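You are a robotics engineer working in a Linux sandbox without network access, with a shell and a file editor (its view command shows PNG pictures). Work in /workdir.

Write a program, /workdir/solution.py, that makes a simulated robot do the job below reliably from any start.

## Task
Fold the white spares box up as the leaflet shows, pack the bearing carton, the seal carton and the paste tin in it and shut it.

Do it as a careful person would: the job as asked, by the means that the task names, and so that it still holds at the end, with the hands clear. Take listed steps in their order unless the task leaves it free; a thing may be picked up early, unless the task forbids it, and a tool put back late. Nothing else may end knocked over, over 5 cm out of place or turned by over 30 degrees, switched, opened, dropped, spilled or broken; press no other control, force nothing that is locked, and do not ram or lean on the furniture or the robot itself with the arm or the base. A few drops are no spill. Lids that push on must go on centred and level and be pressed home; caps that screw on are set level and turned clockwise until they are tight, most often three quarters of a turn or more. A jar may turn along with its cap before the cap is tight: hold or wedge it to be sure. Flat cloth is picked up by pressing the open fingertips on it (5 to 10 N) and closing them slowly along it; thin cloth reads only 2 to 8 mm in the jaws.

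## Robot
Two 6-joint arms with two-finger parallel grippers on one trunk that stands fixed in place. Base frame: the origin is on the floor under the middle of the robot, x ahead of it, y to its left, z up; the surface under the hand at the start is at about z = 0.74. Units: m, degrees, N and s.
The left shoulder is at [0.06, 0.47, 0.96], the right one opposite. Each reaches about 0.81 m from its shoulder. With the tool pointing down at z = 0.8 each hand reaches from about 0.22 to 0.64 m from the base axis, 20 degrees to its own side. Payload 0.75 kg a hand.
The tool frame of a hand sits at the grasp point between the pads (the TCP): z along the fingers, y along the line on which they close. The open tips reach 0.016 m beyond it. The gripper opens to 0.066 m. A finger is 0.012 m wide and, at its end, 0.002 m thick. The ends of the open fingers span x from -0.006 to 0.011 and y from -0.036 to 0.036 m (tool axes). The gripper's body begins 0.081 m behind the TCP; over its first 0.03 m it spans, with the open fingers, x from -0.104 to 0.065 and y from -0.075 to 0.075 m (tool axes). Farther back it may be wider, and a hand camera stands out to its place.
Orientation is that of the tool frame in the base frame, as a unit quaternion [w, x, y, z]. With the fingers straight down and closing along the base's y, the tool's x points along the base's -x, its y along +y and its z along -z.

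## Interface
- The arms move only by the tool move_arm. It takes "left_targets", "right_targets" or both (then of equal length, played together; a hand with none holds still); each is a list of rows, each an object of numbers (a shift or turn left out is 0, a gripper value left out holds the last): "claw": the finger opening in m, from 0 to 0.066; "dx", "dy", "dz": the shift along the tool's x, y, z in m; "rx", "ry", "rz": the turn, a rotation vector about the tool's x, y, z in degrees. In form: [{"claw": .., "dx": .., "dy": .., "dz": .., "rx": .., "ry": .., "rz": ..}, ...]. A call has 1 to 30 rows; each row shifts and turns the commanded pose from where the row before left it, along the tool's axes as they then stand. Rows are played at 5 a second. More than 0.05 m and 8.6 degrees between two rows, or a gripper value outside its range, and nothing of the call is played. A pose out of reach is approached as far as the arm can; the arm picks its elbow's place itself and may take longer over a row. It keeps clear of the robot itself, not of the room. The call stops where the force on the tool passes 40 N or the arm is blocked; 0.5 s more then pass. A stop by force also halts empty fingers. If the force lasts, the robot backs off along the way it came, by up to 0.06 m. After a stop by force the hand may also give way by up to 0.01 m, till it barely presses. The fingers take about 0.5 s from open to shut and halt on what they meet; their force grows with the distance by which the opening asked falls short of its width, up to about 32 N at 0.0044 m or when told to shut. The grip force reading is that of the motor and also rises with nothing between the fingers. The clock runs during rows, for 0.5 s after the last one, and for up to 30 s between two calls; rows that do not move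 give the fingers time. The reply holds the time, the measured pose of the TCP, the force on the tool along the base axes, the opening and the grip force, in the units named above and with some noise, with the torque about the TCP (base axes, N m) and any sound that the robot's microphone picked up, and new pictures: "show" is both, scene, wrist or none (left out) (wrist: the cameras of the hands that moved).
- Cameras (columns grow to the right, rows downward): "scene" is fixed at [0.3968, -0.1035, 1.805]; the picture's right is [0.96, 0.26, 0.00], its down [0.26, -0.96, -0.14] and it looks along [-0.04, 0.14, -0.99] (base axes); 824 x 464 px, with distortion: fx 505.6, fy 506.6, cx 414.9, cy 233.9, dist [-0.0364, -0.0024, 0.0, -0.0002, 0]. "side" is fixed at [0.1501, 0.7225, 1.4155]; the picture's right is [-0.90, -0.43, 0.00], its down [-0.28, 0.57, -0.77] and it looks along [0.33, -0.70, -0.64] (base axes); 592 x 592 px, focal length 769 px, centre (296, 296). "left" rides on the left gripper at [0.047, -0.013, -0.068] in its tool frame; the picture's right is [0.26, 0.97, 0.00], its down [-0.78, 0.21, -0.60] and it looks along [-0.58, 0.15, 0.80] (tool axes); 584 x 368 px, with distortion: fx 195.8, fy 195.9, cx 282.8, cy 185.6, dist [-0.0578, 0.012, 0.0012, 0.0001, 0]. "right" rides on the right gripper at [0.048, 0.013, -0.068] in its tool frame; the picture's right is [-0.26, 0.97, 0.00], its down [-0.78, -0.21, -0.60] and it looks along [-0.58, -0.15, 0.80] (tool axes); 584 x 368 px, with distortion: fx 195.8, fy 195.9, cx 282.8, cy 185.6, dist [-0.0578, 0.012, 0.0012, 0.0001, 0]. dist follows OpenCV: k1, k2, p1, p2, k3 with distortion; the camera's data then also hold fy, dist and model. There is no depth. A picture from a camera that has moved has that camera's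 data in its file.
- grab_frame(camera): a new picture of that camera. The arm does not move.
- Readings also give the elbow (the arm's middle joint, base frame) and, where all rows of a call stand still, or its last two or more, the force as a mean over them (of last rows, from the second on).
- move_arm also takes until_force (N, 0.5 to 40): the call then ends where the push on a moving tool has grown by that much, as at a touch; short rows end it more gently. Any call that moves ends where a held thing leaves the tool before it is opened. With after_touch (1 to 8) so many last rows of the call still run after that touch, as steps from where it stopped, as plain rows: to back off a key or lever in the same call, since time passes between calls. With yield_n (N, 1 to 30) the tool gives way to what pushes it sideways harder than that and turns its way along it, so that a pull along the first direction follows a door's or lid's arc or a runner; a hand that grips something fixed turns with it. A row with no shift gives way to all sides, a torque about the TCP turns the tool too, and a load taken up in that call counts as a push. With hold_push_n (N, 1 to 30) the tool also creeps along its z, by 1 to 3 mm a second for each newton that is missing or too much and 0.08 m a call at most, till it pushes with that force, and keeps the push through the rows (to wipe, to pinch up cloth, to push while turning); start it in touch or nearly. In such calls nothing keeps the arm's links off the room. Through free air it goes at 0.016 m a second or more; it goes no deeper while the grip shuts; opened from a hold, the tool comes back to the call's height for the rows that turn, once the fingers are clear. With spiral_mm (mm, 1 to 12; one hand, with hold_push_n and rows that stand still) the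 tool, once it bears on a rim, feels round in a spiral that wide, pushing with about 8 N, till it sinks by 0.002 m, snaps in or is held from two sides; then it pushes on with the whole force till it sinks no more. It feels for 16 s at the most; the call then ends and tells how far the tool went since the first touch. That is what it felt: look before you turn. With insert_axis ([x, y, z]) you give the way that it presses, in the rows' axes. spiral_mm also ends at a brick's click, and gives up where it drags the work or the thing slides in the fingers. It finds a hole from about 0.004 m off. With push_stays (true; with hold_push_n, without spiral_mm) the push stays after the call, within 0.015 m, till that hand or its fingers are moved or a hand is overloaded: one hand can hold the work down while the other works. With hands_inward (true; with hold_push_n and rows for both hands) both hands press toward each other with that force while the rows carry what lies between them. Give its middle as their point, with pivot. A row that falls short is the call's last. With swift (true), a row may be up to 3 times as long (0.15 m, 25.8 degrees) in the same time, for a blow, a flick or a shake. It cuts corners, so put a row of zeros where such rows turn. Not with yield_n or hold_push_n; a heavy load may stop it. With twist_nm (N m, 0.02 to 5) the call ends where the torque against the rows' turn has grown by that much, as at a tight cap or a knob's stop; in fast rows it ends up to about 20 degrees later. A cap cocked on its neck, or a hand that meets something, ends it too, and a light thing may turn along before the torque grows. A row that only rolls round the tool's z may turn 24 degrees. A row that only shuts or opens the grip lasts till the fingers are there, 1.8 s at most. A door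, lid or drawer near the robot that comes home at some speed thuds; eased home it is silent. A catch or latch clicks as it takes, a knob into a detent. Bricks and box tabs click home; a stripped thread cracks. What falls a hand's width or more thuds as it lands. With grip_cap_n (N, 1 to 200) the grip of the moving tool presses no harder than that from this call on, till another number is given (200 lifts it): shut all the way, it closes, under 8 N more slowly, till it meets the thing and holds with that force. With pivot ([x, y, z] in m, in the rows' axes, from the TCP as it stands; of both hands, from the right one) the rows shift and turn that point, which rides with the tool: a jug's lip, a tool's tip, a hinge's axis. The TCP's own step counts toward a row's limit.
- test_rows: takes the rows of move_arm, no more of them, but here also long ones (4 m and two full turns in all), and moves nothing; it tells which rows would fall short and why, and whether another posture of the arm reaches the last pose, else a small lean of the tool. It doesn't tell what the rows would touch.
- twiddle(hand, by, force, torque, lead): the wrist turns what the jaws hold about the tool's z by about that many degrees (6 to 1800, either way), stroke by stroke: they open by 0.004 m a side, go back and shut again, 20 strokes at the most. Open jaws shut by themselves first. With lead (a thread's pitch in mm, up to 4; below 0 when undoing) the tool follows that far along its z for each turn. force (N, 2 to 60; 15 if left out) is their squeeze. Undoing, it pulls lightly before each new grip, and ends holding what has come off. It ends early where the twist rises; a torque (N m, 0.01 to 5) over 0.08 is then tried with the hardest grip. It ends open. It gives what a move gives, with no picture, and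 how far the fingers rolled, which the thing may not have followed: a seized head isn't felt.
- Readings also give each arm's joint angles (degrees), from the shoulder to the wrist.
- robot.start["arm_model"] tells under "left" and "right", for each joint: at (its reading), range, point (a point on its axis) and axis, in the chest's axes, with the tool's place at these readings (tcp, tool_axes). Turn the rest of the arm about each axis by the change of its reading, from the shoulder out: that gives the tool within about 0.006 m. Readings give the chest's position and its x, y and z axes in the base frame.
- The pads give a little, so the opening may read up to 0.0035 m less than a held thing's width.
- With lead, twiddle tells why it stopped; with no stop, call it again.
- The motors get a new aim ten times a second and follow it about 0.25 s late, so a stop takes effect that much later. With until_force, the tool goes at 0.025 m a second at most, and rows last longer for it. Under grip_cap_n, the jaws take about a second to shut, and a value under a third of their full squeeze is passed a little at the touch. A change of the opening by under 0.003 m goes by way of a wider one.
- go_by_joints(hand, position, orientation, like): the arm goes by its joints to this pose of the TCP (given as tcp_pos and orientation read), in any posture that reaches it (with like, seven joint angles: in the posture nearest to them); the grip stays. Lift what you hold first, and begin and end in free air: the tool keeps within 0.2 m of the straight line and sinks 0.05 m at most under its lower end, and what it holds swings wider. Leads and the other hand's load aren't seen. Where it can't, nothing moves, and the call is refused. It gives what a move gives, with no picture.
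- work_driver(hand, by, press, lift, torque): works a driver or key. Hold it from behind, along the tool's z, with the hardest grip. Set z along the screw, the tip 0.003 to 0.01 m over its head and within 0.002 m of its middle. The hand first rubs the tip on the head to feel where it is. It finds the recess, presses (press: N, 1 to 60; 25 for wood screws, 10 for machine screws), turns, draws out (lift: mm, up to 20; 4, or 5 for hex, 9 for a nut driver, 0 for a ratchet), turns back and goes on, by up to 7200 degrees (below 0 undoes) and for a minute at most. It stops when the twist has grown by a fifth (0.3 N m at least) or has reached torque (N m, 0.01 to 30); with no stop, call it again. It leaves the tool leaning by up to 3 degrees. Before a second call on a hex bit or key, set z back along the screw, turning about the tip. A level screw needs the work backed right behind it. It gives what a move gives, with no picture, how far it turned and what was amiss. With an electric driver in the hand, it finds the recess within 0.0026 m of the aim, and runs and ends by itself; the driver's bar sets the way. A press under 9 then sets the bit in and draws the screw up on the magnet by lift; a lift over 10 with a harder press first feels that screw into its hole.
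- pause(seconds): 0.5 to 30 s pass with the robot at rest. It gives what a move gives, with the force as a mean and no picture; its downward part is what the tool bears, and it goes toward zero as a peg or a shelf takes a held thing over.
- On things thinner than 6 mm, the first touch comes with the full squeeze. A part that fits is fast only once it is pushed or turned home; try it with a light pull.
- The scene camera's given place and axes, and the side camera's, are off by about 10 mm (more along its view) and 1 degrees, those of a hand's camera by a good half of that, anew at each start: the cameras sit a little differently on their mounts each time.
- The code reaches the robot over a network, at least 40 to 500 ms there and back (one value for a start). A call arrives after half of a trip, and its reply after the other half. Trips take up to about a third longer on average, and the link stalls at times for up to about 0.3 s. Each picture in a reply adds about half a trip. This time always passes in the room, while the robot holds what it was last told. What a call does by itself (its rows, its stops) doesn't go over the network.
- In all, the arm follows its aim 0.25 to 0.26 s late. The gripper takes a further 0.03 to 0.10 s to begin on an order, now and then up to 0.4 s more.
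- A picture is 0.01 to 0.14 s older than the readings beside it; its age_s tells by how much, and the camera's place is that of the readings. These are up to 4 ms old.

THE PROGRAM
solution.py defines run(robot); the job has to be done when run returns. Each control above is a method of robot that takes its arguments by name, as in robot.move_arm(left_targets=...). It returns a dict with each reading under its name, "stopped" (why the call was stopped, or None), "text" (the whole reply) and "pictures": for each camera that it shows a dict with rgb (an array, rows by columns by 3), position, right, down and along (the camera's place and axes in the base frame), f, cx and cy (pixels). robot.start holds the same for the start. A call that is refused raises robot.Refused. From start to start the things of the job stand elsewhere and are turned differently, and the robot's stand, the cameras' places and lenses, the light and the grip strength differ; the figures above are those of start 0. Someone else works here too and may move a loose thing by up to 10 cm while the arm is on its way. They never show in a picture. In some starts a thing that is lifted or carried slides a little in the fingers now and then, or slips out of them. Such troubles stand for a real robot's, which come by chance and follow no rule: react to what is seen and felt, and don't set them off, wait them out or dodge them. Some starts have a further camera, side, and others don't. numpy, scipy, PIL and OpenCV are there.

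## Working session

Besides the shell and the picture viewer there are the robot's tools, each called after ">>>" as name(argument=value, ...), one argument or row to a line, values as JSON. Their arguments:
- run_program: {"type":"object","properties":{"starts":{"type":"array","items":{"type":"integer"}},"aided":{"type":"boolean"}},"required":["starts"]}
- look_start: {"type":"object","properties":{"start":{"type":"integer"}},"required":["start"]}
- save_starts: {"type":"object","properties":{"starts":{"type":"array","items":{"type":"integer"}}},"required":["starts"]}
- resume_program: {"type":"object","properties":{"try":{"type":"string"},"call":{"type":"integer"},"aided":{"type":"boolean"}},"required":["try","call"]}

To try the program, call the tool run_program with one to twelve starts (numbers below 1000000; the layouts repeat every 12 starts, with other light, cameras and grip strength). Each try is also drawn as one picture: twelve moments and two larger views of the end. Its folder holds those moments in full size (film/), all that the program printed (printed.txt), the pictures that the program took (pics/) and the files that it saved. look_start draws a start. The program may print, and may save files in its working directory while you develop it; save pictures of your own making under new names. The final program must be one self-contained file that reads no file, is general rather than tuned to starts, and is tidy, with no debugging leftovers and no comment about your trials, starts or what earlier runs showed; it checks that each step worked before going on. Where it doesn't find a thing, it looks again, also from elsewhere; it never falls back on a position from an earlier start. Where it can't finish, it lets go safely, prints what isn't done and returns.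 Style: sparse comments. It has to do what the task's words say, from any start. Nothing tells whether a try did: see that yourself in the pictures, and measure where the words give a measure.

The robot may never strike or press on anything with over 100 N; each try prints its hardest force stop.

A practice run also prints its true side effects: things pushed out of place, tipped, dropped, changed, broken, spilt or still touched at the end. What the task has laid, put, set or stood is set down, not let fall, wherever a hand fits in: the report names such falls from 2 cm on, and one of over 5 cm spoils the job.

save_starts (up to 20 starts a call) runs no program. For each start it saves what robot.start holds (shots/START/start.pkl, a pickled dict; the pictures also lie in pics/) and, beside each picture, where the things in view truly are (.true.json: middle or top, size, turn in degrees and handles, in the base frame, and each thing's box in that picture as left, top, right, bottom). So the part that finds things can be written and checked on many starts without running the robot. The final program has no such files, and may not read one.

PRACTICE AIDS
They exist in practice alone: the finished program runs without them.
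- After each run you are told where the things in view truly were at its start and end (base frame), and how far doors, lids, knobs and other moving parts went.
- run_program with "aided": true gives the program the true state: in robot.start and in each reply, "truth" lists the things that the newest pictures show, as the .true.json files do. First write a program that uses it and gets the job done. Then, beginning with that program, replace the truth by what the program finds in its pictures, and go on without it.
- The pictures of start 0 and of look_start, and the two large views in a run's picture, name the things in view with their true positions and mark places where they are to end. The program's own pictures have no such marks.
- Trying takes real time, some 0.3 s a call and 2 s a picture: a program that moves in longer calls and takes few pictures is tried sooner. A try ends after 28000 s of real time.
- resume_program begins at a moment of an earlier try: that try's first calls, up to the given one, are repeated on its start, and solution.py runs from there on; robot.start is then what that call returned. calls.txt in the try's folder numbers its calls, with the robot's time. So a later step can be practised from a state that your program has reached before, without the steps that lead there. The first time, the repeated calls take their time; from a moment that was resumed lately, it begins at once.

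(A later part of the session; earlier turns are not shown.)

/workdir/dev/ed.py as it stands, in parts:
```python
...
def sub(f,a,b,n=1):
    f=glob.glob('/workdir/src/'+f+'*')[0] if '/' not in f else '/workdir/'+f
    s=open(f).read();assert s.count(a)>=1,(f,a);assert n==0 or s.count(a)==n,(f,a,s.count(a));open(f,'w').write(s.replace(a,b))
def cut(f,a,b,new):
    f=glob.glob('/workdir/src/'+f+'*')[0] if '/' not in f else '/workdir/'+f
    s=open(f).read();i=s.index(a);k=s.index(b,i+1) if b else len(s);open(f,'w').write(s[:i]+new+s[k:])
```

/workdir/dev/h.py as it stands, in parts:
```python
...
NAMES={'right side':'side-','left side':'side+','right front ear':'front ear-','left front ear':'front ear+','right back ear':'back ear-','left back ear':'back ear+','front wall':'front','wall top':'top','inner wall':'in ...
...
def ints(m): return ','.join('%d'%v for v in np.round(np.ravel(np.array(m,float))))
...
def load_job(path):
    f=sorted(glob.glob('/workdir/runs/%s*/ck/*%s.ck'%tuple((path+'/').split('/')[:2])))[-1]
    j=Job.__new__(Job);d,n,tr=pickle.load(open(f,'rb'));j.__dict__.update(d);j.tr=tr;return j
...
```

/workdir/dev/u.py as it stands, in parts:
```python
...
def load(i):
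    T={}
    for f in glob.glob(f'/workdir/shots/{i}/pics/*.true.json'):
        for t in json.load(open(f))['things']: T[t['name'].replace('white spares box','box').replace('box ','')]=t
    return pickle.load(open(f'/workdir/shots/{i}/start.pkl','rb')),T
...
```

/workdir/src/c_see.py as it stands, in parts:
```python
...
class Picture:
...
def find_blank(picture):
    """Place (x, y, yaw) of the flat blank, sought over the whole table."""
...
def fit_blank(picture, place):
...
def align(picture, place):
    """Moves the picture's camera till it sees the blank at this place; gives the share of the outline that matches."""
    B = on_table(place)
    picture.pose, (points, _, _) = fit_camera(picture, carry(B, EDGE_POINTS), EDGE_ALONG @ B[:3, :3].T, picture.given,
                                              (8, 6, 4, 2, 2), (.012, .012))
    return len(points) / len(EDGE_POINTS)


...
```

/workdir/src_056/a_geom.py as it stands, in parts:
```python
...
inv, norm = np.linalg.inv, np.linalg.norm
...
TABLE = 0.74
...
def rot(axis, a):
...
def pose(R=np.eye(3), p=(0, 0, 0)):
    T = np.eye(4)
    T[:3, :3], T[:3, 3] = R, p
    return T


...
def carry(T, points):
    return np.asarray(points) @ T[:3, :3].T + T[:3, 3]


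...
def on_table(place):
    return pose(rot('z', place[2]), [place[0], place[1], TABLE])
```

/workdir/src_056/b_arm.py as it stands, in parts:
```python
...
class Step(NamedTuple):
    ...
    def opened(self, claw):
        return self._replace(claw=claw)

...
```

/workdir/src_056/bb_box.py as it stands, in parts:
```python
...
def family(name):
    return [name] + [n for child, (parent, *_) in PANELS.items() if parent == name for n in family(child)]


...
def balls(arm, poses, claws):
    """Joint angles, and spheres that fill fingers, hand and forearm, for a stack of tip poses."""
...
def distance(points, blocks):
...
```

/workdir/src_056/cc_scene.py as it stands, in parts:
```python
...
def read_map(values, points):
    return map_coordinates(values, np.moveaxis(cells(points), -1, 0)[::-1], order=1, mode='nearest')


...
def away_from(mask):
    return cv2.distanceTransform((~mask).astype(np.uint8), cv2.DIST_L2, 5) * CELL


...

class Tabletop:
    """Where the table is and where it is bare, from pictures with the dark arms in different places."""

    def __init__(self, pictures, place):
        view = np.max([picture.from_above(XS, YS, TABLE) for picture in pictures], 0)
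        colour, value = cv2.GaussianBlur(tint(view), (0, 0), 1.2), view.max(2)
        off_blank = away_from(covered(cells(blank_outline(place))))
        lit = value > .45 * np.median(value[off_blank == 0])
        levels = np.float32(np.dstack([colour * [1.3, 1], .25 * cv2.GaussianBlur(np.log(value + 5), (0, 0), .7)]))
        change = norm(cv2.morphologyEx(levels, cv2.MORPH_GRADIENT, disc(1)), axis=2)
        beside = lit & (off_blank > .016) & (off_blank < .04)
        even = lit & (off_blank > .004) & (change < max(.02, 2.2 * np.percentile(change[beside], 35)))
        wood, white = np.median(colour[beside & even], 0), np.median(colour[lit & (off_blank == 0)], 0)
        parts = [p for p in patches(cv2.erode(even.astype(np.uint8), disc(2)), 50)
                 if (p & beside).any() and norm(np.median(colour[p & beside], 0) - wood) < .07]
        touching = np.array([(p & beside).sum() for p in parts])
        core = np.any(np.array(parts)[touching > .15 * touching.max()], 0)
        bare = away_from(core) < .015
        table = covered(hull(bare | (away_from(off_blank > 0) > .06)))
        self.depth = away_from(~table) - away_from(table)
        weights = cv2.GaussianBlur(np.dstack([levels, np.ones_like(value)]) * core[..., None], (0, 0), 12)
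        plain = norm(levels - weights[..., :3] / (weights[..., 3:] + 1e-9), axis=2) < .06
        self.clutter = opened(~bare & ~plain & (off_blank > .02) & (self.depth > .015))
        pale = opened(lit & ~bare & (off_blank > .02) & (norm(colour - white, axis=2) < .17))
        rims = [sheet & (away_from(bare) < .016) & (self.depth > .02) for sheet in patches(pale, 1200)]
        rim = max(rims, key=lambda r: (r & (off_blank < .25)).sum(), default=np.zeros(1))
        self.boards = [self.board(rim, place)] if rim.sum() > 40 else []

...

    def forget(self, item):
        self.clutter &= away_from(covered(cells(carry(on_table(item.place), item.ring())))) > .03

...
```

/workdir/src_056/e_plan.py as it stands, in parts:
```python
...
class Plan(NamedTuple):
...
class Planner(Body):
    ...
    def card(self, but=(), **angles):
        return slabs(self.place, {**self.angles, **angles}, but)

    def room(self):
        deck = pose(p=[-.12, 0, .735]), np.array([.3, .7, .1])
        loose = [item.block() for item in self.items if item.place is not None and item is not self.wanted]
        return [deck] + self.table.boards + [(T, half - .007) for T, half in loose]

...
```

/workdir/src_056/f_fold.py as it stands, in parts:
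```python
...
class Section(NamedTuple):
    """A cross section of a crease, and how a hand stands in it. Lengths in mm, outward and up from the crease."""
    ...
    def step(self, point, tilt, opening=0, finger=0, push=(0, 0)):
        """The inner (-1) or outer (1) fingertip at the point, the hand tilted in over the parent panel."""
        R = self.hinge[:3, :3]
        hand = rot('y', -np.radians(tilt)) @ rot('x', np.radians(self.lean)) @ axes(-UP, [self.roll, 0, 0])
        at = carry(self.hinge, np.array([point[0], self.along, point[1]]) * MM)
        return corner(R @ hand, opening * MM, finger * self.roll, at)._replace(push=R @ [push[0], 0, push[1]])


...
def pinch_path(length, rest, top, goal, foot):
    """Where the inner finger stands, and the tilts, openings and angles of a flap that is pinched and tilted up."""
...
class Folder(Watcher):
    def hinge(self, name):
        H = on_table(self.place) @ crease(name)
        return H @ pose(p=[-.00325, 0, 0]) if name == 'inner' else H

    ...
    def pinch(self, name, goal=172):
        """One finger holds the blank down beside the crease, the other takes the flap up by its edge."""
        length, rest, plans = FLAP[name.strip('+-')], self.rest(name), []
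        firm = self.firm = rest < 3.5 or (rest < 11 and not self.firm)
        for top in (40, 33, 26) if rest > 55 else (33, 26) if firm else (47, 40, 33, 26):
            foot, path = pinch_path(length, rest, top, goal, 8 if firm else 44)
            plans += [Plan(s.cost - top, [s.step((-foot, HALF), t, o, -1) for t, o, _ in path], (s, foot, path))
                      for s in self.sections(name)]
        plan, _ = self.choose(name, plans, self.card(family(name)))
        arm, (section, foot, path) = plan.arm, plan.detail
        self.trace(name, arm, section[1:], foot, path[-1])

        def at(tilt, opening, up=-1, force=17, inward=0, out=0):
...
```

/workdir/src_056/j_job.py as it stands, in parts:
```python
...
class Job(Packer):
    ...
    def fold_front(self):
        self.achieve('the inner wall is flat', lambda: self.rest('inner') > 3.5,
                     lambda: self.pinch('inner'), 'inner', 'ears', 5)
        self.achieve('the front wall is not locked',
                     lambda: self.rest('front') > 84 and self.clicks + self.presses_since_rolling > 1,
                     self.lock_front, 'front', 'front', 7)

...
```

```bash
cd /workdir && cat src/cd_track.py; sed -n 1,125p src/c_see.py
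```

```text
# ---------------------------------------------------------------- finding the box in pictures

NAMED = list(PANELS)
CORNERS = np.array([[(x * MM, y * MM, z) for x, y in np.resize(outline, (12, 2)) for z in (0, CARD)]
                    for *_, outline in PANELS.values()])
TRAY = {'front': 89.5, 'top': 88, 'inner': 91, 'side+': 89.5, 'side-': 89.5, 'front ear+': 90, 'front ear-': 90}


def panel_map():
    drawn = np.full((660, 660), -1, np.int32)
    for k, (*_, outline) in enumerate(PANELS.values()):
        cv2.fillPoly(drawn, [np.int32((np.array(outline) + 329.5) * 8)], k, shift=3)
    return drawn


def panel_at(x, y, drawn=panel_map()):
    return drawn[tuple((v / MM + 330).clip(0, 659).astype(int) for v in (y, x))]


def seam_table():
    """Points on both faces of the flat blank's cut edges and creases."""
    seams = [(panel_at(*(p - .002 * np.cross(UP, a))[:2]), p - CARD / 2 * UP, a, True)
             for p, a in zip(EDGE_POINTS, EDGE_ALONG)]
    for k, name in enumerate(NAMED[1:], 1):
        H, half = crease(name), .02 if 'ear' in name else .068
        seams += [(k, H[:3, 3] + s * H[:3, 1], H[:3, 1], False) for s in np.arange(-half, half + .001, .008)]
    return np.array([seam + (face,) for seam in seams for face in (1, -1)],
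                    [('panel', int), ('point', float, 3), ('along', float, 3), ('cut', bool), ('face', int)])


SEAMS = seam_table()


def dot(a, b):
    return np.einsum('...i,...i', a, b)[..., None]


def stacked(place, angles):
    frames = folded(place, angles)
    return np.array([frames[name] for name in NAMED])


def outlines(picture, frames, names):
    """Where the picture should step from white card to a cut edge or the table, for a stack of states of the box."""
    seams = SEAMS[np.isin(SEAMS['panel'], [NAMED.index(name) for name in names])]
    T, eye, face, cut = frames[:, seams['panel']], picture.pose[:3, 3], seams['face'][:, None], seams['cut'][:, None]
    middle, along = (np.einsum('hnij,nj->hni', T[..., :3, :3], seams[key]) for key in ('point', 'along'))
    middle, normal = middle + T[..., :3, 3], T[..., :3, 2]
    far = norm(eye - middle, axis=-1, keepdims=True)
    sight, pixel, outward = (eye - middle) / far, far / picture.focal[0], np.cross(normal, along)
    across = np.cross(sight, along)
    length = norm(across, axis=-1, keepdims=True) + 1e-9
    across /= length
    width = cut * CARD * dot(outward, sight) / length / pixel
    strip = width > .6
    way = np.sign(np.where(strip, -face * dot(normal, across), np.where(cut, dot(outward, across), face)))
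    points = middle + face * CARD / 2 * np.where(cut, normal, 1.2 * across)
    points -= strip * np.maximum(0, .7 - .27 * width) * pixel * way * across
    probes = points + np.where(strip, -1, 1) * way * across * (1.5 * pixel + .0005)
    back = inv(frames)
    origin = (back[..., :3, :3] @ eye + back[..., :3, 3])[..., None]
    rays = back[..., :3, :3] @ np.swapaxes(probes - eye, 1, 2)[:, None]
    share = (CARD / 2 - origin[:, :, 2]) / (rays[:, :, 2] + 1e-12)
    own = np.arange(len(NAMED))[:, None]
    hits = (share > 0) & (panel_at(*(origin[:, :, k] + share * rays[:, :, k] for k in (0, 1))) == own)
    hidden = (hits & (own != seams['panel']) & (share < 1 - .001 / far[:, None, :, 0])).any(1)
    white = np.where(cut, (face * dot(normal, sight) > 0) * np.interp(face * normal[..., 2:], [-.3, .4], [0, 1]),
                     .4)[..., 0]
    plain = np.where(strip[..., 0], ~hidden * np.where(hits.any(1), .8, np.clip(width[..., 0] - 1.2, 0, .6)),
                     white * ~hits.any(1))
    weight = plain * picture.clear(picture.project(points)) * np.minimum(1, .0013 * length / pixel)[..., 0]
    return seams['panel'], points, way * along, weight


def support(picture, frames, names):
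    """For a stack of states: how much of these panels' outlines is found, and how much should be."""
    _, points, along, weight = outlines(picture, frames, names)
    uv, n = picture.across(points, along)
    return np.array([(weight * picture.steps(uv, n)).sum(1), weight.sum(1)])


def bent(angles, name, angle):
    """The wall top and the inner wall are mostly hidden, so they are taken to roll over as the front wall rises."""
    if name == 'front':
        angles = bent(angles, 'inner', np.interp(angle, [5, 50, 86], [min(20, bend(angles, 'inner')), 113, 179]))
    top = np.interp(angle, [0, 113, 180], [0, 40, 88])
    return {**angles, **({'top': top, 'inner': angle - top} if name == 'inner' else {name: angle})}


def bend(angles, name):
    return angles.get(name, 0) + (angles.get('top', 0) if name == 'inner' else 0)


def silhouette(picture, place, angles):
    frames, drawn = stacked(place, angles), np.zeros(picture.card.shape, np.uint8)
    points = CORNERS @ np.swapaxes(frames[:, :3, :3], 1, 2) + frames[:, None, :3, 3]
    for corners in np.int32(picture.project(points) * 8):
        cv2.fillConvexPoly(drawn, cv2.convexHull(corners), 1, shift=3)
    return drawn


def seek_place(picture, place, angles, reach, turns):
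    """The place within reach where the box's silhouette matches the fixed camera's picture best, and how well."""
    middle, best = np.r_[place[:2], TABLE + .02], (-np.inf,)
    half = int(reach * picture.focal[0] / norm(middle - picture.pose[:3, 3]))
    padded = np.pad(picture.card, half)
    for yaw in place[2] + np.radians(turns):
        drawn = np.float32(silhouette(picture, np.r_[place[:2], yaw], angles))
        rim = drawn - cv2.blur(drawn, (15, 15))
        u, v, w, h = cv2.boundingRect(np.uint8(np.abs(rim) > .001))
        if w:
            rim, seen = rim[v:v + h, u:u + w], padded[v:v + h + 2 * half, u:u + w + 2 * half]
            _, most, _, (u, v) = cv2.minMaxLoc(cv2.matchTemplate(seen, rim, cv2.TM_CCORR))
            share = most / (np.abs(rim * seen[v:v + h, u:u + w]).sum() + .05 * np.abs(rim).sum())
            x, y, _ = picture.on_plane(picture.project(middle) + (u - half, v - half), middle[2])
            best = max(best, (most, share, x, y, yaw))
    return (np.array(best[2:]), best[1]) if best[1:] else (place, 0)


def find_box(picture, place, angles):
    found, share = seek_place(picture, place, angles, .03, range(-9, 10, 3))
    if share < .7:
        found, _ = seek_place(picture, place, angles, .2, range(-45, 46, 3))
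    return seek_place(picture, found, angles, .012, np.linspace(-2.1, 2.1, 7))


def seek_lid(pictures, place, angles):
    def score(option):
        state = {**angles, 'back': option[0], 'lid': option[1]}
        return sum(picture.card[silhouette(picture, place, state) > 0].sum() for picture in pictures)

    best = max(product(range(0, 91, 15), range(0, 97, 8)), key=score)
    for step in (4, 2, 1):
        best = max((np.clip(np.add(best, (u * step, (v - u) * step)), 0, (90, 96))
                    for u, v in product(range(-2, 3), repeat=2)), key=score)
    return {**angles, 'back': best[0], 'lid': best[1]}


def seek_bend(pictures, place, angles, name):
    """The best angles when one crease is bent through all its range."""
    grid = np.arange(-80 if 'ear' in name else 0, 90 if name == 'front' else 118, 1.4)
    frames = np.array([stacked(place, bent(angles, name, a)) for a in grid])
    found, sought = sum(support(picture, frames, family(name)) for picture in pictures)
    return bent(angles, name, grid[np.argmax(found - .35 * sought - .01 * np.abs(grid - bend(angles, name)))])


def fit_box(pictures, place, angles, names, loose, reaches):
    """Moves the box, its loose creases and the cameras a little, till the outlines lie on the pictures' edges."""
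    spread = np.r_[.01, .01, .05, list(loose.values()), np.ravel([np.repeat(p.slack, 3) for p in pictures])]
    x, first = np.zeros(len(spread)), 3 + len(loose)

    def state(x):
        now = angles
        for name, change in zip(loose, x[3:]):
            now = bent(now, name, bend(angles, name) + change)
        return place + x[:3], now

    def cameras(x):
        return [p.start @ nudge(v) for p, v in zip(pictures, x[first:].reshape(-1, 6))]

    x[first:] = np.ravel([np.r_[turn_of(D[:3, :3]), D[:3, 3]] for D in (inv(p.start) @ p.pose for p in pictures)])
    for reach in reaches:
        frames, matches, weights = stacked(*state(x)), [], []
        for picture in pictures:
            panel, (points,), (along,), (weight,) = outlines(picture, frames[None], names)
            shown = np.flatnonzero(weight)
            index, uv, n = picture.edges(points[shown], along[shown], reach, pale=True)
            index = shown[index]
            on_panel = inv(frames)[panel[index]] @ np.c_[points[index], np.ones(len(index))][..., None]
            matches.append((panel[index], on_panel, uv, n))
            weights.append(weight[index])

        def misfit(x):
            frames = stacked(*state(x))
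            return np.concatenate([dot(picture.project((frames[panel] @ points)[:, :3, 0], camera) - uv, n)[:, 0]
                                   for picture, camera, (panel, points, uv, n) in zip(pictures, cameras(x), matches)])

        miss, change = misfit(x), np.zeros(len(x))
        J = np.array([misfit(x + d) - miss for d in np.diag(spread) * 1e-3]).T / 1e-3
        for scale in reach * np.array([1, .5, .3, .2, .2]):
            w = np.concatenate(weights) / (1 + ((miss + J @ change) / scale) ** 2)
            change = -np.linalg.solve((J.T * w) @ J + np.eye(len(x)), (J.T * w) @ miss + x / spread)
        x = x + change * spread
        for picture, camera in zip(pictures, cameras(x)):
            picture.pose = camera
    return state(x)


def share_found(pictures, place, angles, names):
    found, sought = sum(support(picture, stacked(place, angles)[None], names)[:, 0] for picture in pictures)
    return found / (sought + 1), sought


def measure(pictures, place, angles, part):
    """The box's place and angles from the fixed camera's picture and any others, after a part was bent."""
    bending = [] if part == 'floor' else family('back' if part == 'lid' else part)
    steady = [name for name in NAMED if name not in bending]
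    place, _ = find_box(pictures[0], place, angles)
    if part == 'lid':
        angles = seek_lid(pictures, place, angles)
        place, _ = find_box(pictures[0], place, angles)
    place, _ = fit_box(pictures, place, angles, steady, {}, (6, 4))
    if part == 'lid':
        angles = seek_lid(pictures, place, angles)
    elif bending:
        angles = seek_bend(pictures, place, angles, part)
    loose = {name: 1.5 for name in NAMED if name != 'top' and abs(bend(angles, name)) > 20}
    if part not in ('floor', 'lid'):
        loose[part] = 10
    if bend(angles, 'front') > 80:
        angles, loose = {**angles, **TRAY}, {name: slack for name, slack in loose.items() if name not in TRAY}
    return fit_box(pictures, place, angles, NAMED, loose, (3, 2, 2))


# ---------------------------------------------------------------- pictures

class Picture:
    def __init__(self, data):
        self.rgb = np.asarray(data['rgb'])
        u, _, v = np.linalg.svd(np.array([data['right'], data['down'], data['along']], float).T)
        self.given = self.pose = pose(u @ v, data['position'])
        self.focal = np.array([data['f'], data.get('fy', data['f'])])
        self.centre = np.array([data['cx'], data['cy']])
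        self.dist = np.array(data.get('dist', np.zeros(5)), float)
        self.soft = cv2.GaussianBlur(self.rgb.astype(np.float32), (0, 0), .7)
        self.pale = np.log(self.soft[..., 2] + 10) - .5 * np.log(self.soft[..., 0] + 10)
        value = self.soft.max(2)
        dark = (value < .33 * np.percentile(value, 95)).astype(np.uint8)
        self.dark = cv2.dilate(cv2.morphologyEx(dark, cv2.MORPH_OPEN, np.ones((7, 7))), np.ones((9, 9)))

    def place(self, camera, slack, spheres):
        """Tells where it was taken from, how surely, and what hides part of the view."""
        self.start, self.pose, self.slack = camera, camera, slack
        for *centre, radius in spheres:
            sight = centre - camera[:3, 3]
            if sight @ camera[:3, 2] > 1.5 * radius:
                rim = np.array([heading(a) for a in range(0, 360, 30)]) @ axes(sight, camera[:3, 1])[:, :2].T
                cv2.fillConvexPoly(self.dark, np.int32(self.project(centre + 1.15 * radius * rim)), 1)
        return self

    def project(self, points, camera=None):
        T = self.pose if camera is None else camera
        c = (points - T[:3, 3]) @ T[:3, :3]
        depth = np.maximum(c[..., 2], np.hypot(c[..., 0], c[..., 1]) / 3 + 1e-6)
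        x, y = c[..., 0] / depth, c[..., 1] / depth
        k1, k2, p1, p2, k3 = self.dist
        r = np.minimum(x * x + y * y, 4)
        g = 1 + r * (k1 + r * (k2 + r * k3))
        bent = [x * g + 2 * p1 * x * y + p2 * (r + 2 * x * x), y * g + p1 * (r + 2 * y * y) + 2 * p2 * x * y]
        return np.stack(bent, -1) * self.focal + self.centre

    def on_plane(self, uv, z):
        bent = ((uv - self.centre) / self.focal).reshape(-1, 1, 2)
        xy = cv2.undistortPoints(bent, np.eye(3), self.dist).reshape(uv.shape)
        rays = xy @ self.pose[:3, :2].T + self.pose[:3, 2]
        return self.pose[:3, 3] + rays * (z - self.pose[2, 3]) / np.minimum(rays[..., 2:], -.01)

    def tell_card(self, table, middle):
        """Finds, from -1 to 1, how surely each pixel shows card where the bare table would be."""
        size = self.pale.shape[::-1]
        points = self.on_plane(np.stack(np.meshgrid(*(np.arange(1.5, n, 4) for n in size)), -1), TABLE)
        close = norm(points[..., :2] - middle[:2], axis=2) < .45
        wood = (table.inside(points) > .01) & (table.clear(points) > .01) & close
        wood = (cv2.resize(np.uint8(wood), size) > 0) & (self.dark == 0)
        blue = np.log(self.soft[..., 2] + 5) - np.log(self.soft[..., 0] + 5)
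        sample = blue[wood][::7] if wood.sum() > 500 else blue.ravel()
        low, high = np.percentile(sample, [25, 97])
        for _ in range(3):
            low, high = (np.median(sample[m * sample >= m * (low + high) / 2]) for m in (-1, 1))
        sureness = 3 * (blue - (low + high) / 2) / (high - low + 1e-3)
        self.card = np.float32(np.clip(sureness, -1, wood) * (self.dark == 0))

    def shows(self, uv, margin=4):
        return np.all((uv > margin) & (uv < np.array(self.rgb.shape[1::-1]) - 1 - margin), -1)

    def clear(self, uv):
        return self.shows(uv) & (map_coordinates(self.dark, uv.T[::-1], order=0, cval=1).T == 0)

    def across(self, points, along, camera=None):
        uv = self.project(points, camera)
        t = unit(self.project(points + 1e-5 * along, camera) - uv + 1e-12)
        return uv, t[..., ::-1] * [1, -1]

    def steps(self, uv, n):
        """From 0 to 1, how surely the picture turns from white to brown here."""
        white, brown = (cv2.remap(self.pale, np.float32(uv + s * n), None, cv2.INTER_LINEAR) for s in (-1, 1))
        return np.clip((white - brown - .025) / .065, 0, 1)

    def edges(self, points, along, reach, camera=None, of_fingers=False, pale=False):
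        """Seeks, across model edges, the step from light on the right hand to dark on the left."""
        uv, n = self.across(points, along, camera)
        index = np.flatnonzero(self.shows(uv))
        uv, n = uv[index], n[index]
        s = np.arange(-reach - 1, reach + 1.01, .5)
        line = (uv[:, None] + s[:, None] * n[:, None]).T[::-1]
        v = map_coordinates(350 * self.pale if pale else self.soft[..., 2], line, order=1, mode='nearest').T
        fall = v[:, :-2] - v[:, 2:]
        if not of_fingers:
            fall *= map_coordinates(self.dark, line, order=0, cval=1).T[:, 1:-1] == 0
        s, rows = s[1:-1], np.arange(len(index))
        k = np.argmax(fall * np.exp(-.5 * (s / reach) ** 2), 1).clip(1, len(s) - 2)
        before, peak, after = fall[rows, k - 1], fall[rows, k], fall[rows, k + 1]
        shift = s[k] + .5 * np.clip(.5 * (before - after) / np.minimum(before - 2 * peak + after, -1e-6), -1, 1)
        good = (peak > 8) & (before > 0) & (after > 0)
        return index[good], (uv + shift[:, None] * n)[good], n[good]

    def from_above(self, xs, ys, z):
        X, Y = np.meshgrid(xs, ys)
        uv = self.project(np.stack([X, Y, np.full_like(X, z)], -1)).astype(np.float32)
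        return cv2.remap(self.soft, uv[..., 0], uv[..., 1], cv2.INTER_LINEAR)


OUTLINE = [(0, 187.3), (30, 187.3), (32, 190.3), (62, 190.3), (64, 187.3), (80.5, 187.3), (83.3, 139),
           (83.3, 132.5), (86.5, 132.5), (86.5, 78.5), (89.2, 78.5), (89.2, 137), (125, 137), (135, 117),
           (135, 78.5), (137, 78.5), (137, -78.5), (135, -78.5), (135, -117), (125, -137), (89.2, -137),
           (89.2, -78.5), (86.5, -78.5), (86.5, -133), (82.7, -133), (82.7, -138.2), (94.7, -142.5),
           (106.2, -153.6), (116.8, -170), (124.6, -185.5), (124.6, -262.2), (82.7, -278.5), (82.7, -285.5),
           (77.2, -285.5), (65.4, -328), (0, -328)]
SLOT = [(29, 72.2), (65, 72.2), (65, 76.4), (29, 76.4)]
FINGER_EDGES = [((9.9, 13.1, -25), (5, 2.2, 0)), ((5, 0, 0), (-4.7, 0, 0)), ((-4.7, 0, 0), (-21.2, 4.6, -45))]


def blank_edges():
    points, along = [], []
    for line in (OUTLINE, SLOT):
        for a, b in zip(np.array(line[:-1], float), np.array(line[1:], float)):
            length = norm(b - a)
            if length > 5.5:
                for s in np.linspace(2, length - 2, max(2, int(length / 4))) / length:
                    for m in (1, -1):
                        points.append(np.r_[(a + s * (b - a)) * [m, 1] * MM, CARD])
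                        along.append(np.r_[(b - a) / length * [1, m], 0])
    return np.array(points), np.array(along)


def finger_edges(opening):
    points, along = [], []
    for m in (1, -1):
        for a, b in np.array(FINGER_EDGES) * MM:
```

```bash
cd /workdir && C=6 dev/py dev/tm.py '050*' && dev/py - <<'EOF'
from h import *
for d in sorted(glob.glob('/workdir/runs/050*')):
    j=load_job(os.path.basename(d));print(d[-2:],{k:v for k,v in j.tr['leaflet'].items() if k not in('name','box')})
print([k for k in j.tr]);print({k:v for k,v in j.tr.items() if k not in NAMES and 'carton' not in k})
EOF
cat dev/u.py | head -30; ls shots | tr '\n' ' '
```

```text
60 {'centre': [0.741, -0.057, 0.873], 'size': [0.42, 0.193, 0.265], 'yaw': -87.0, 'tilt': 0, 'foot_top_z': [0.74, 1.005]}
61 {'centre': [0.804, -0.094, 0.873], 'size': [0.42, 0.193, 0.265], 'yaw': -83.0, 'tilt': 0, 'foot_top_z': [0.74, 1.005]}
62 {'centre': [0.782, 0.005, 0.873], 'size': [0.42, 0.193, 0.265], 'yaw': -83.0, 'tilt': 0, 'foot_top_z': [0.74, 1.005]}
63 {'centre': [0.783, 0.044, 0.873], 'size': [0.42, 0.193, 0.265], 'yaw': -105.0, 'tilt': 0, 'foot_top_z': [0.74, 1.005]}
64 {'centre': [0.8, 0.073, 0.873], 'size': [0.42, 0.193, 0.265], 'yaw': -107.0, 'tilt': 0, 'foot_top_z': [0.74, 1.005]}
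65 {'centre': [0.795, -0.028, 0.873], 'size': [0.42, 0.193, 0.265], 'yaw': -72.0, 'tilt': 0, 'foot_top_z': [0.74, 1.005]}
66 {'centre': [0.754, -0.115, 0.873], 'size': [0.42, 0.193, 0.265], 'yaw': -101.0, 'tilt': 0, 'foot_top_z': [0.74, 1.005]}
67 {'centre': [0.741, 0.059, 0.873], 'size': [0.42, 0.193, 0.265], 'yaw': -96.0, 'tilt': 0, 'foot_top_z': [0.74, 1.005]}
68 {'centre': [0.507, -0.551, 0.873], 'size': [0.42, 0.193, 0.265], 'yaw': -131.0, 'tilt': 0, 'foot_top_z': [0.74, 1.005]}
69 {'centre': [0.73, 0.025, 0.873], 'size': [0.42, 0.193, 0.265], 'yaw': -97.0, 'tilt': 0, 'foot_top_z': [0.74, 1.005]}
70 {'centre': [0.753, -0.108, 0.873], 'size': [0.42, 0.193, 0.265], 'yaw': -107.0, 'tilt': 0, 'foot_top_z': [0.74, 1.005]}
71 {'centre': [0.644, -0.479, 0.873], 'size': [0.42, 0.193, 0.265], 'yaw': -117.0, 'tilt': 0, 'foot_top_z': [0.74, 1.005]}
['box', 'bearing carton', 'inside', 'seal carton', 'paste tin', 'back wall', 'left side', 'left back ear', 'front wall', 'right side', 'right back ear', 'left front ear', 'leaflet', 'wall top', 'lid', 'left lid wing', 'lid flap', 'right lid wing', 'right front ear', 'inner wall', 'drive wheel']
{'box': {'name': 'white spares box', 'centre': [0.431, -0.096, 0.741], 'size': [0.173, 0.163, 0.003], 'yaw': 171.0, 'tilt': 0, 'foot_top_z': [0.74, 0.743]}, 'inside': {'name': 'white spares box inside', 'top': [0.43, -0.098, 0.743], 'size': [0.146, 0.126], 'yaw': 171.0}, 'paste tin': {'name': 'paste tin', 'centre': [0.427, -0.131, 0.752], 'size': [0.044, 0.044, 0.019], 'yaw': -23.0, 'tilt': 0, 'foot_top_z': [0.743, 0.762]}, 'leaflet': {'name': 'box leaflet', 'centre': [0.644, -0.479, 0.873], 'size': [0.42, 0.193, 0.265], 'yaw': -117.0, 'tilt': 0, 'foot_top_z': [0.74, 1.005]}, 'drive wheel': {'name': 'drive wheel', 'centre': [-0.028, -0.82, 0.761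], 'size': [0.092, 0.092, 0.043], 'yaw': -135.0, 'tilt': 0, 'foot_top_z': [0.74, 0.783]}}
import json,pickle,glob,numpy as np,cv2
def load(i):
    T={}
    for f in glob.glob(f'/workdir/shots/{i}/pics/*.true.json'):
        for t in json.load(open(f))['things']: T[t['name'].replace('white spares box','box').replace('box ','')]=t
    return pickle.load(open(f'/workdir/shots/{i}/start.pkl','rb')),T
def proj(p,P):
    R=np.array([p['right'],p['down'],p['along']]); c=(P-p['position'])@R.T
    x=c[...,0]/c[...,2];y=c[...,1]/c[...,2]
    k1,k2,p1,p2,k3=p.get('dist',[0]*5);r=x*x+y*y;g=1+r*(k1+r*(k2+r*k3))
    return np.stack([p['f']*(x*g+2*p1*x*y+p2*(r+2*x*x))+p['cx'],p.get('fy',p['f'])*(y*g+p1*(r+2*y*y)+2*p2*x*y)+p['cy']],-1)
0 1 10 11 12 13 14 15 16 17 18 19 2 20 21 22 23 24 25 26 27 28 29 3 30 31 32 33 34 35 4 44 47 5 56 59 6 7 8 9 
```

View /workdir/my/a.png

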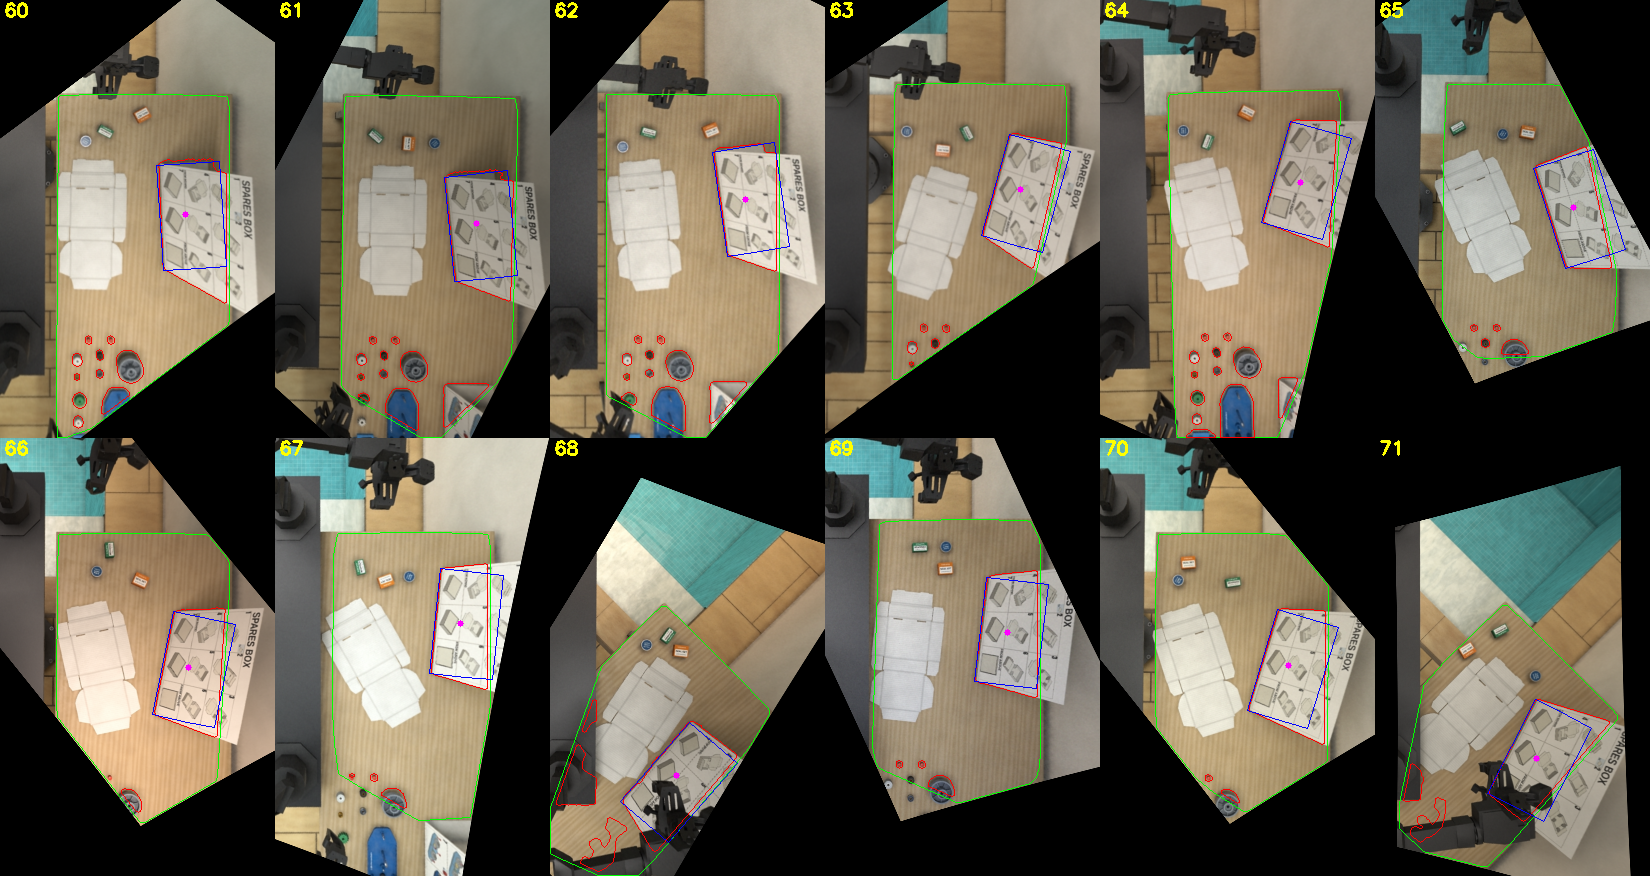

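```bash
cd /workdir && cat dev/ed.py && sed -n 1,105p src/a_geom.py | grep -E '^(def|[A-Z]|import|from|class)' && dev/py - <<'EOF'
from ed import *
cut('cc_',"        pale = opened(lit & ~bare","    def forget(self, item):",'''        pale = opened(lit & ~bare & (off_blank > .008) & (norm(colour - white, axis=2) < .17))
        self.boards = find_leaflet(pale & (self.depth > -.05), bare, pictures[0].pose[:3, 3], place)

''')
sub('cc_','''class Tabletop:''','''def find_leaflet(pale, bare, eye, place):
    """A block round the leaflet, a sheet that leans back, from where its edges show against the table."""
    lean = pose(rot('y', np.radians(25)))
    foot, sides = np.linspace(-.19, .19, 20), list(product((1, -1), np.linspace(.03, .25, 12)))
    within = carry(lean, [(0, y, .02) for y in foot] + [(0, .2 * m, z) for m, z in sides])
    without = carry(lean, [(-.01, y, -.005) for y in foot] + [(0, .22 * m, z) for m, z in sides])
    middles = np.argwhere(pale & (away_from(~pale) < .005))[:, ::-1] * CELL + [XS[0], YS[0]]
    middles = np.pad(middles[norm(middles - place[:2], axis=1) < .45], ((0, 0), (0, 1)))[:, None] + TABLE * UP
    paleness, best = cv2.GaussianBlur(np.float32(pale) - bare, (0, 0), 2), (20,)
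    for yaw in np.arctan2(*place[1::-1]) + np.radians(np.arange(-50, 51)) if len(middles) else ():
        rays = middles + np.r_[within, without] @ rot('z', yaw).T - eye
        seen = read_map(paleness, eye + rays * (TABLE - eye[2]) / rays[..., 2:])
        scores = seen @ np.repeat([1, -1], len(within))
        best = max(best, (scores.max(), *middles[np.argmax(scores), 0, :2], yaw))
    return [(on_table(best[1:]) @ lean @ pose(p=[.058, 0, .16]), np.array([.06, .215, .17]))] if best[1:] else []


class Tabletop:''')
EOF
cat > dev/lf.py <<'EOF'
"""leaflet fit on recorded scene pictures"""
from ov import *
import json
L={}
for d in sorted(glob.glob('/workdir/runs/050*')):
    J,n,tr=pickle.load(open(sorted(glob.glob(d+'/ck/*.ck'))[0],'rb'));L[int(d.split('start')[1])%12]=tr['leaflet'],tr['box']
def scene(f): return Picture(dict(json.load(open(f[:-3]+'json')),rgb=cv2.imread(f)[...,::-1].copy()))
for g in sys.argv[1:]:
  for d in sorted(glob.glob('/workdir/runs/%s*'%g)):
    N=int(d.split('start')[1]);ps=[scene(f) for f in sorted(glob.glob(d+'/pics/0[01][0-9]_scene.png'))[1:4]][::-1]
    if len(ps)<3: continue
    place=fit_blank(ps[0],fit_blank(ps[0],find_blank(ps[0])));align(ps[0],place)
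    for p in ps: p.pose=ps[0].pose
    t0=time.time();t=Tabletop(ps,place);l,b=L[N%12]
    true=inv(on_table([*b['centre'][:2],np.radians(b['yaw']-180)]))@on_table([*l['centre'][:2],np.radians(l['yaw']+90)])@pose(p=[-.0965,0,0])
    if not t.boards: print(N,'none',end='; ');continue
    T=inv(true)@inv(on_table(place))@t.boards[0][0]@pose(p=[-.058,0,-.16])
    print(N,ints([*T[:2,3]*1e3,np.degrees(np.arctan2(-T[0,1],T[1,1]))]),end='; ')
  print('%.1f s'%(time.time()-t0))
EOF
dev/py dev/lf.py 056 054 050 048 049 051 052 053
```

```text
import glob
def sub(f,a,b,n=1):
    f=glob.glob('/workdir/src/'+f+'*')[0] if '/' not in f else '/workdir/'+f
    s=open(f).read();assert s.count(a)>=1,(f,a);assert n==0 or s.count(a)==n,(f,a,s.count(a));open(f,'w').write(s.replace(a,b))
def cut(f,a,b,new):
    f=glob.glob('/workdir/src/'+f+'*')[0] if '/' not in f else '/workdir/'+f
    s=open(f).read();i=s.index(a);k=s.index(b,i+1) if b else len(s);open(f,'w').write(s[:i]+new+s[k:])
The flat blank is also the target on which arms and cameras are calibrated. Card springs back, so each crease
import re
from contextlib import suppress
from functools import cache, lru_cache
from itertools import product
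from typing import NamedTuple
import cv2
import numpy as np
from scipy.ndimage import map_coordinates, maximum_filter1d
from scipy.optimize import least_squares
from scipy.spatial.distance import cdist
from scipy.spatial.transform import Rotation
MM = 1e-3
TABLE = 0.74
CARD = 0.0028
class Failed(Exception):
class Stopped(Failed):
class OutOfReach(Failed):
class Rehearsed(Exception):
def rot(axis, a):
def turn(v):
def turn_of(R):
def pose(R=np.eye(3), p=(0, 0, 0)):
def nudge(x):
def carry(T, points):
def unit(v):
def heading(degrees):
def wrap(a):
def blend(A, B, s):
def aim(azimuth, lean, roll):
def axes(z, y):
def on_table(place):
104 -1,3,-2; 116 -5,14,0; 119 -1,8,-1; 128 -2,7,-2; 131 -1,2,0; 140 -1,-1,0; 143 0,13,-3; 152 -1,5,-1; 155 -2,-2,2; 164 1,0,-1; 0.6 s
100 -2,0,0; 101 -1,11,-1; 102 1,13,-4; 103 -2,-1,0; 104 -1,3,-2; 105 -3,1,-1; 106 0,-4,2; 107 -2,1,0; 108 1,12,-3; 109 1,5,-1; 110 -1,1,0; 111 -5,-3,2; 0.3 s
60 -2,22,-4; 61 -1,22,-5; 62 -1,14,-3; 63 -3,6,-2; 64 -1,-1,-1; 65 -1,2,1; 66 0,0,-1; 67 1,-4,1; 68 0,2,-1; 69 -2,-6,2; 70 -1,-8,3; 71 1,5,-1; 0.4 s
1.4 s
20 -2,2,0; 25 1,12,-4; 32 -2,7,-2; 35 -2,6,-1; 0.7 s
72 0,7,-2; 73 1,4,-1; 74 -2,9,-3; 75 -2,-6,2; 77 -2,5,0; 80 -3,2,0; 0.7 s
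0.7 s
0.7 s
```

```bash
cd /workdir && cat > dev/why.py <<'EOF'
from h import *
def why(j,arm,plan,card,cf=()):
    q,c=balls(arm,np.array([s.pose for s in plan.steps]),np.array([s.claw for s in plan.steps]))
    q[...,1]+=.04*(c[...,0,2]<TABLE+.015)
    sl=np.degrees(np.minimum(q-LOW,HIGH-q));k=np.unravel_index(sl.argmin(),sl.shape)
    hand=c[...,FINGERS:,:]
    def m(a,off=0): k=np.unravel_index(a.argmin(),a.shape);return '%.0f@s%d,b%d'%(a.min()*1e3,k[0],k[1]+off)
    return 'slack %.1f@s%d,q%d bend %.0f room %s table %s card %s fing %s'%(sl.min(),k[0],k[1]+1,np.degrees(q[:,4].min()),m(distance(c,j.room())-RADII-.008),m(hand[...,2]-RADII[FINGERS:]-TABLE-.004,FINGERS),m(distance(hand,card)-RADII[FINGERS:],FINGERS),m(distance(c[:,:FINGERS],cf)-RADII[:FINGERS]))
EOF
dev/py - <<'EOF'
from why import *
for ck in ('056_start119/0584','056_start119/0629','056_start128/0566','050_start60/0450'):
    try: j=load_job(ck)
    except Exception: continue
    print(ck,ints(j.place*[1e3,1e3,57.3]))
    for top in (26,30,33,38):
        foot,path=pinch_path(51.5,0,top,172,8)
        for al,lean in ((12,-10),(12,10),(45,0),(45,20),(-45,0),(72,10)):
            s=Section(j.hinge('inner'),al,lean,-1);p=Plan(0,[s.step((-foot,HALF),t,o,-1) for t,o,_ in path])
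            if top==33 or al==12 and lean==-10: print(top,al,lean,why(j,j.right,p,j.card(family('inner'))))
EOF
```

```text
056_start119/0584 379,-161,-27
26 12 -10 slack -4.4@s0,q2 bend 24 room 101@s4,b28 table 63@s4,b20 card 26@s4,b20 fing inf@s0,b0
30 12 -10 slack -4.4@s0,q2 bend 18 room 96@s4,b28 table 57@s4,b20 card 26@s4,b20 fing inf@s0,b0
33 12 -10 slack -4.4@s0,q2 bend 12 room 93@s4,b28 table 53@s4,b20 card 25@s4,b19 fing inf@s0,b0
33 12 10 slack -13.9@s0,q2 bend 28 room 102@s0,b38 table 53@s4,b25 card 18@s4,b27 fing inf@s0,b0
33 45 0 slack -4.2@s0,q2 bend 15 room 81@s4,b28 table 56@s4,b20 card 18@s4,b20 fing inf@s0,b0
33 45 20 slack -14.7@s0,q2 bend 37 room 99@s0,b38 table 48@s4,b25 card 12@s4,b27 fing inf@s0,b0
33 -45 0 slack -13.8@s0,q2 bend 23 room 101@s0,b27 table 56@s4,b20 card 23@s4,b25 fing inf@s0,b0
33 72 10 slack -4.9@s0,q2 bend 23 room 78@s4,b28 table 53@s4,b25 card 12@s4,b20 fing inf@s0,b0
38 12 -10 slack -4.4@s0,q2 bend 4 room 87@s4,b28 table 45@s4,b20 card 22@s4,b19 fing inf@s0,b0
056_start119/0629 374,-175,-26
26 12 -10 slack 2.0@s0,q2 bend 22 room 94@s4,b28 table 63@s4,b20 card 28@s4,b20 fing inf@s0,b0
30 12 -10 slack 2.0@s0,q2 bend 15 room 89@s4,b28 table 57@s4,b20 card 27@s4,b19 fing inf@s0,b0
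33 12 -10 slack 2.0@s0,q2 bend 10 room 86@s4,b28 table 53@s4,b20 card 25@s4,b19 fing inf@s0,b0
33 12 10 slack -4.1@s0,q2 bend 28 room 121@s4,b28 table 53@s4,b25 card 18@s4,b27 fing inf@s0,b0
33 45 0 slack 2.3@s0,q2 bend 14 room 74@s4,b28 table 56@s4,b20 card 18@s4,b20 fing inf@s0,b0
33 45 20 slack -5.3@s0,q2 bend 37 room 118@s4,b28 table 48@s4,b25 card 13@s4,b27 fing inf@s0,b0
33 -45 0 slack -9.6@s0,q2 bend 22 room 101@s0,b27 table 56@s4,b20 card 23@s4,b25 fing inf@s0,b0
33 72 10 slack 1.8@s0,q2 bend 22 room 72@s4,b28 table 53@s4,b25 card 12@s4,b20 fing inf@s0,b0
38 12 -10 slack 2.0@s0,q2 bend 2 room 80@s4,b28 table 45@s4,b20 card 23@s4,b19 fing inf@s0,b0
056_start128/0566 382,-172,-20
26 12 -10 slack 3.1@s0,q2 bend 21 room 87@s4,b28 table 63@s4,b20 card 25@s4,b20 fing inf@s0,b0
30 12 -10 slack 3.1@s0,q2 bend 15 room 84@s4,b28 table 57@s4,b20 card 25@s4,b20 fing inf@s0,b0
33 12 -10 slack 3.1@s0,q2 bend 10 room 81@s4,b28 table 53@s4,b20 card 24@s4,b19 fing inf@s0,b0
33 12 10 slack -6.5@s0,q2 bend 32 room 120@s4,b28 table 53@s4,b25 card 18@s4,b27 fing inf@s0,b0
33 45 0 slack 3.3@s0,q2 bend 16 room 70@s4,b28 table 56@s4,b20 card 18@s4,b20 fing inf@s0,b0
33 45 20 slack -8.0@s0,q2 bend 41 room 116@s4,b28 table 48@s4,b25 card 13@s4,b27 fing inf@s0,b0
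33 -45 0 slack -13.1@s0,q2 bend 26 room 103@s0,b38 table 56@s4,b20 card 23@s4,b25 fing inf@s0,b0
33 72 10 slack 2.7@s0,q2 bend 26 room 68@s4,b28 table 53@s4,b25 card 12@s4,b20 fing inf@s0,b0
38 12 -10 slack 3.1@s0,q2 bend 3 room 76@s4,b28 table 45@s4,b20 card 21@s4,b19 fing inf@s0,b0
```

```bash
cd /workdir && dev/py - <<'EOF'
from ed import *
sub('f_',"else (33, 26) if firm else","else (33, 30, 26) if firm else")
sub('j_',"lambda: self.pinch('inner'), 'inner', 'ears', 5)","lambda: self.pinch('inner'), 'inner', 'ears', 9)")
sub('cc_',"def find_leaflet(pale, bare, eye, place):","def find_leaflet(pale, table, eye, place):")
sub('cc_',"cv2.GaussianBlur(np.float32(pale) - bare, (0, 0), 2), (20,)","cv2.GaussianBlur(table * (2. * pale - 1), (0, 0), 2.5), (20,)")
sub('cc_',"find_leaflet(pale & (self.depth > -.05), bare, pictures[0].pose[:3, 3], place)","find_leaflet(pale, (self.depth > 0) & (off_blank > .008), pictures[0].pose[:3, 3], place)")
sub('cc_',"np.linspace(-.19, .19, 20), list(product((1, -1), np.linspace(.03, .25, 12)))","np.linspace(-.19, .19, 30), list(product((1, -1), np.linspace(.03, .2, 8)))")
EOF
dev/py dev/lf.py 056 054 050; for a in 20 30; do sed -i "s/lean = pose(rot('y', np.radians([0-9]*)))/lean = pose(rot('y', np.radians($a)))/" src/cc_scene.py; dev/py dev/lf.py 056 050; done;  sed -i "s/lean = pose(rot('y', np.radians([0-9]*)))/lean = pose(rot('y', np.radians(25)))/" src/cc_scene.py
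```

```text
104 -1,3,-1; 116 -5,8,0; 119 -1,-1,1; 128 -2,1,0; 131 -1,2,0; 140 -1,-1,1; 143 0,4,0; 152 -1,5,0; 155 -2,-2,1; 164 1,0,-1; 0.6 s
100 -2,0,0; 101 -1,11,0; 102 1,9,-2; 103 -2,-1,1; 104 -1,3,-1; 105 -3,1,0; 106 0,-4,2; 107 -2,1,1; 108 1,8,-1; 109 1,1,0; 110 -1,1,1; 111 -5,-3,1; 0.3 s
60 1,6,0; 61 2,10,0; 62 -2,10,0; 63 -2,3,0; 64 -1,-1,-1; 65 -1,2,1; 66 0,0,0; 67 1,-4,0; 68 0,2,0; 69 -2,-6,1; 70 -1,-8,2; 71 1,5,-1; 0.5 s
104 1,0,0; 116 -3,5,1; 119 -1,8,0; 128 -2,7,0; 131 -1,2,0; 140 -1,-1,1; 143 0,13,-1; 152 -1,5,1; 155 -2,-2,1; 164 0,-5,0; 0.5 s
60 -2,22,-1; 61 -1,22,0; 62 -2,10,1; 63 -2,3,0; 64 -1,-1,-1; 65 -1,2,1; 66 0,0,-1; 67 1,-4,0; 68 0,2,0; 69 -2,-6,0; 70 -1,-8,1; 71 1,5,-1; 0.5 s
104 -1,3,-1; 116 -5,8,-1; 119 -1,-1,1; 128 -2,1,-1; 131 -1,2,0; 140 -1,-1,0; 143 0,4,0; 152 -1,-1,0; 155 -2,-2,2; 164 1,0,0; 0.4 s
60 1,2,-1; 61 1,2,0; 62 -2,2,0; 63 -4,-6,1; 64 -2,3,-1; 65 -1,2,1; 66 0,0,0; 67 1,-4,0; 68 0,-4,0; 69 -2,-6,1; 70 -1,-8,2; 71 1,5,0; 0.5 s
```

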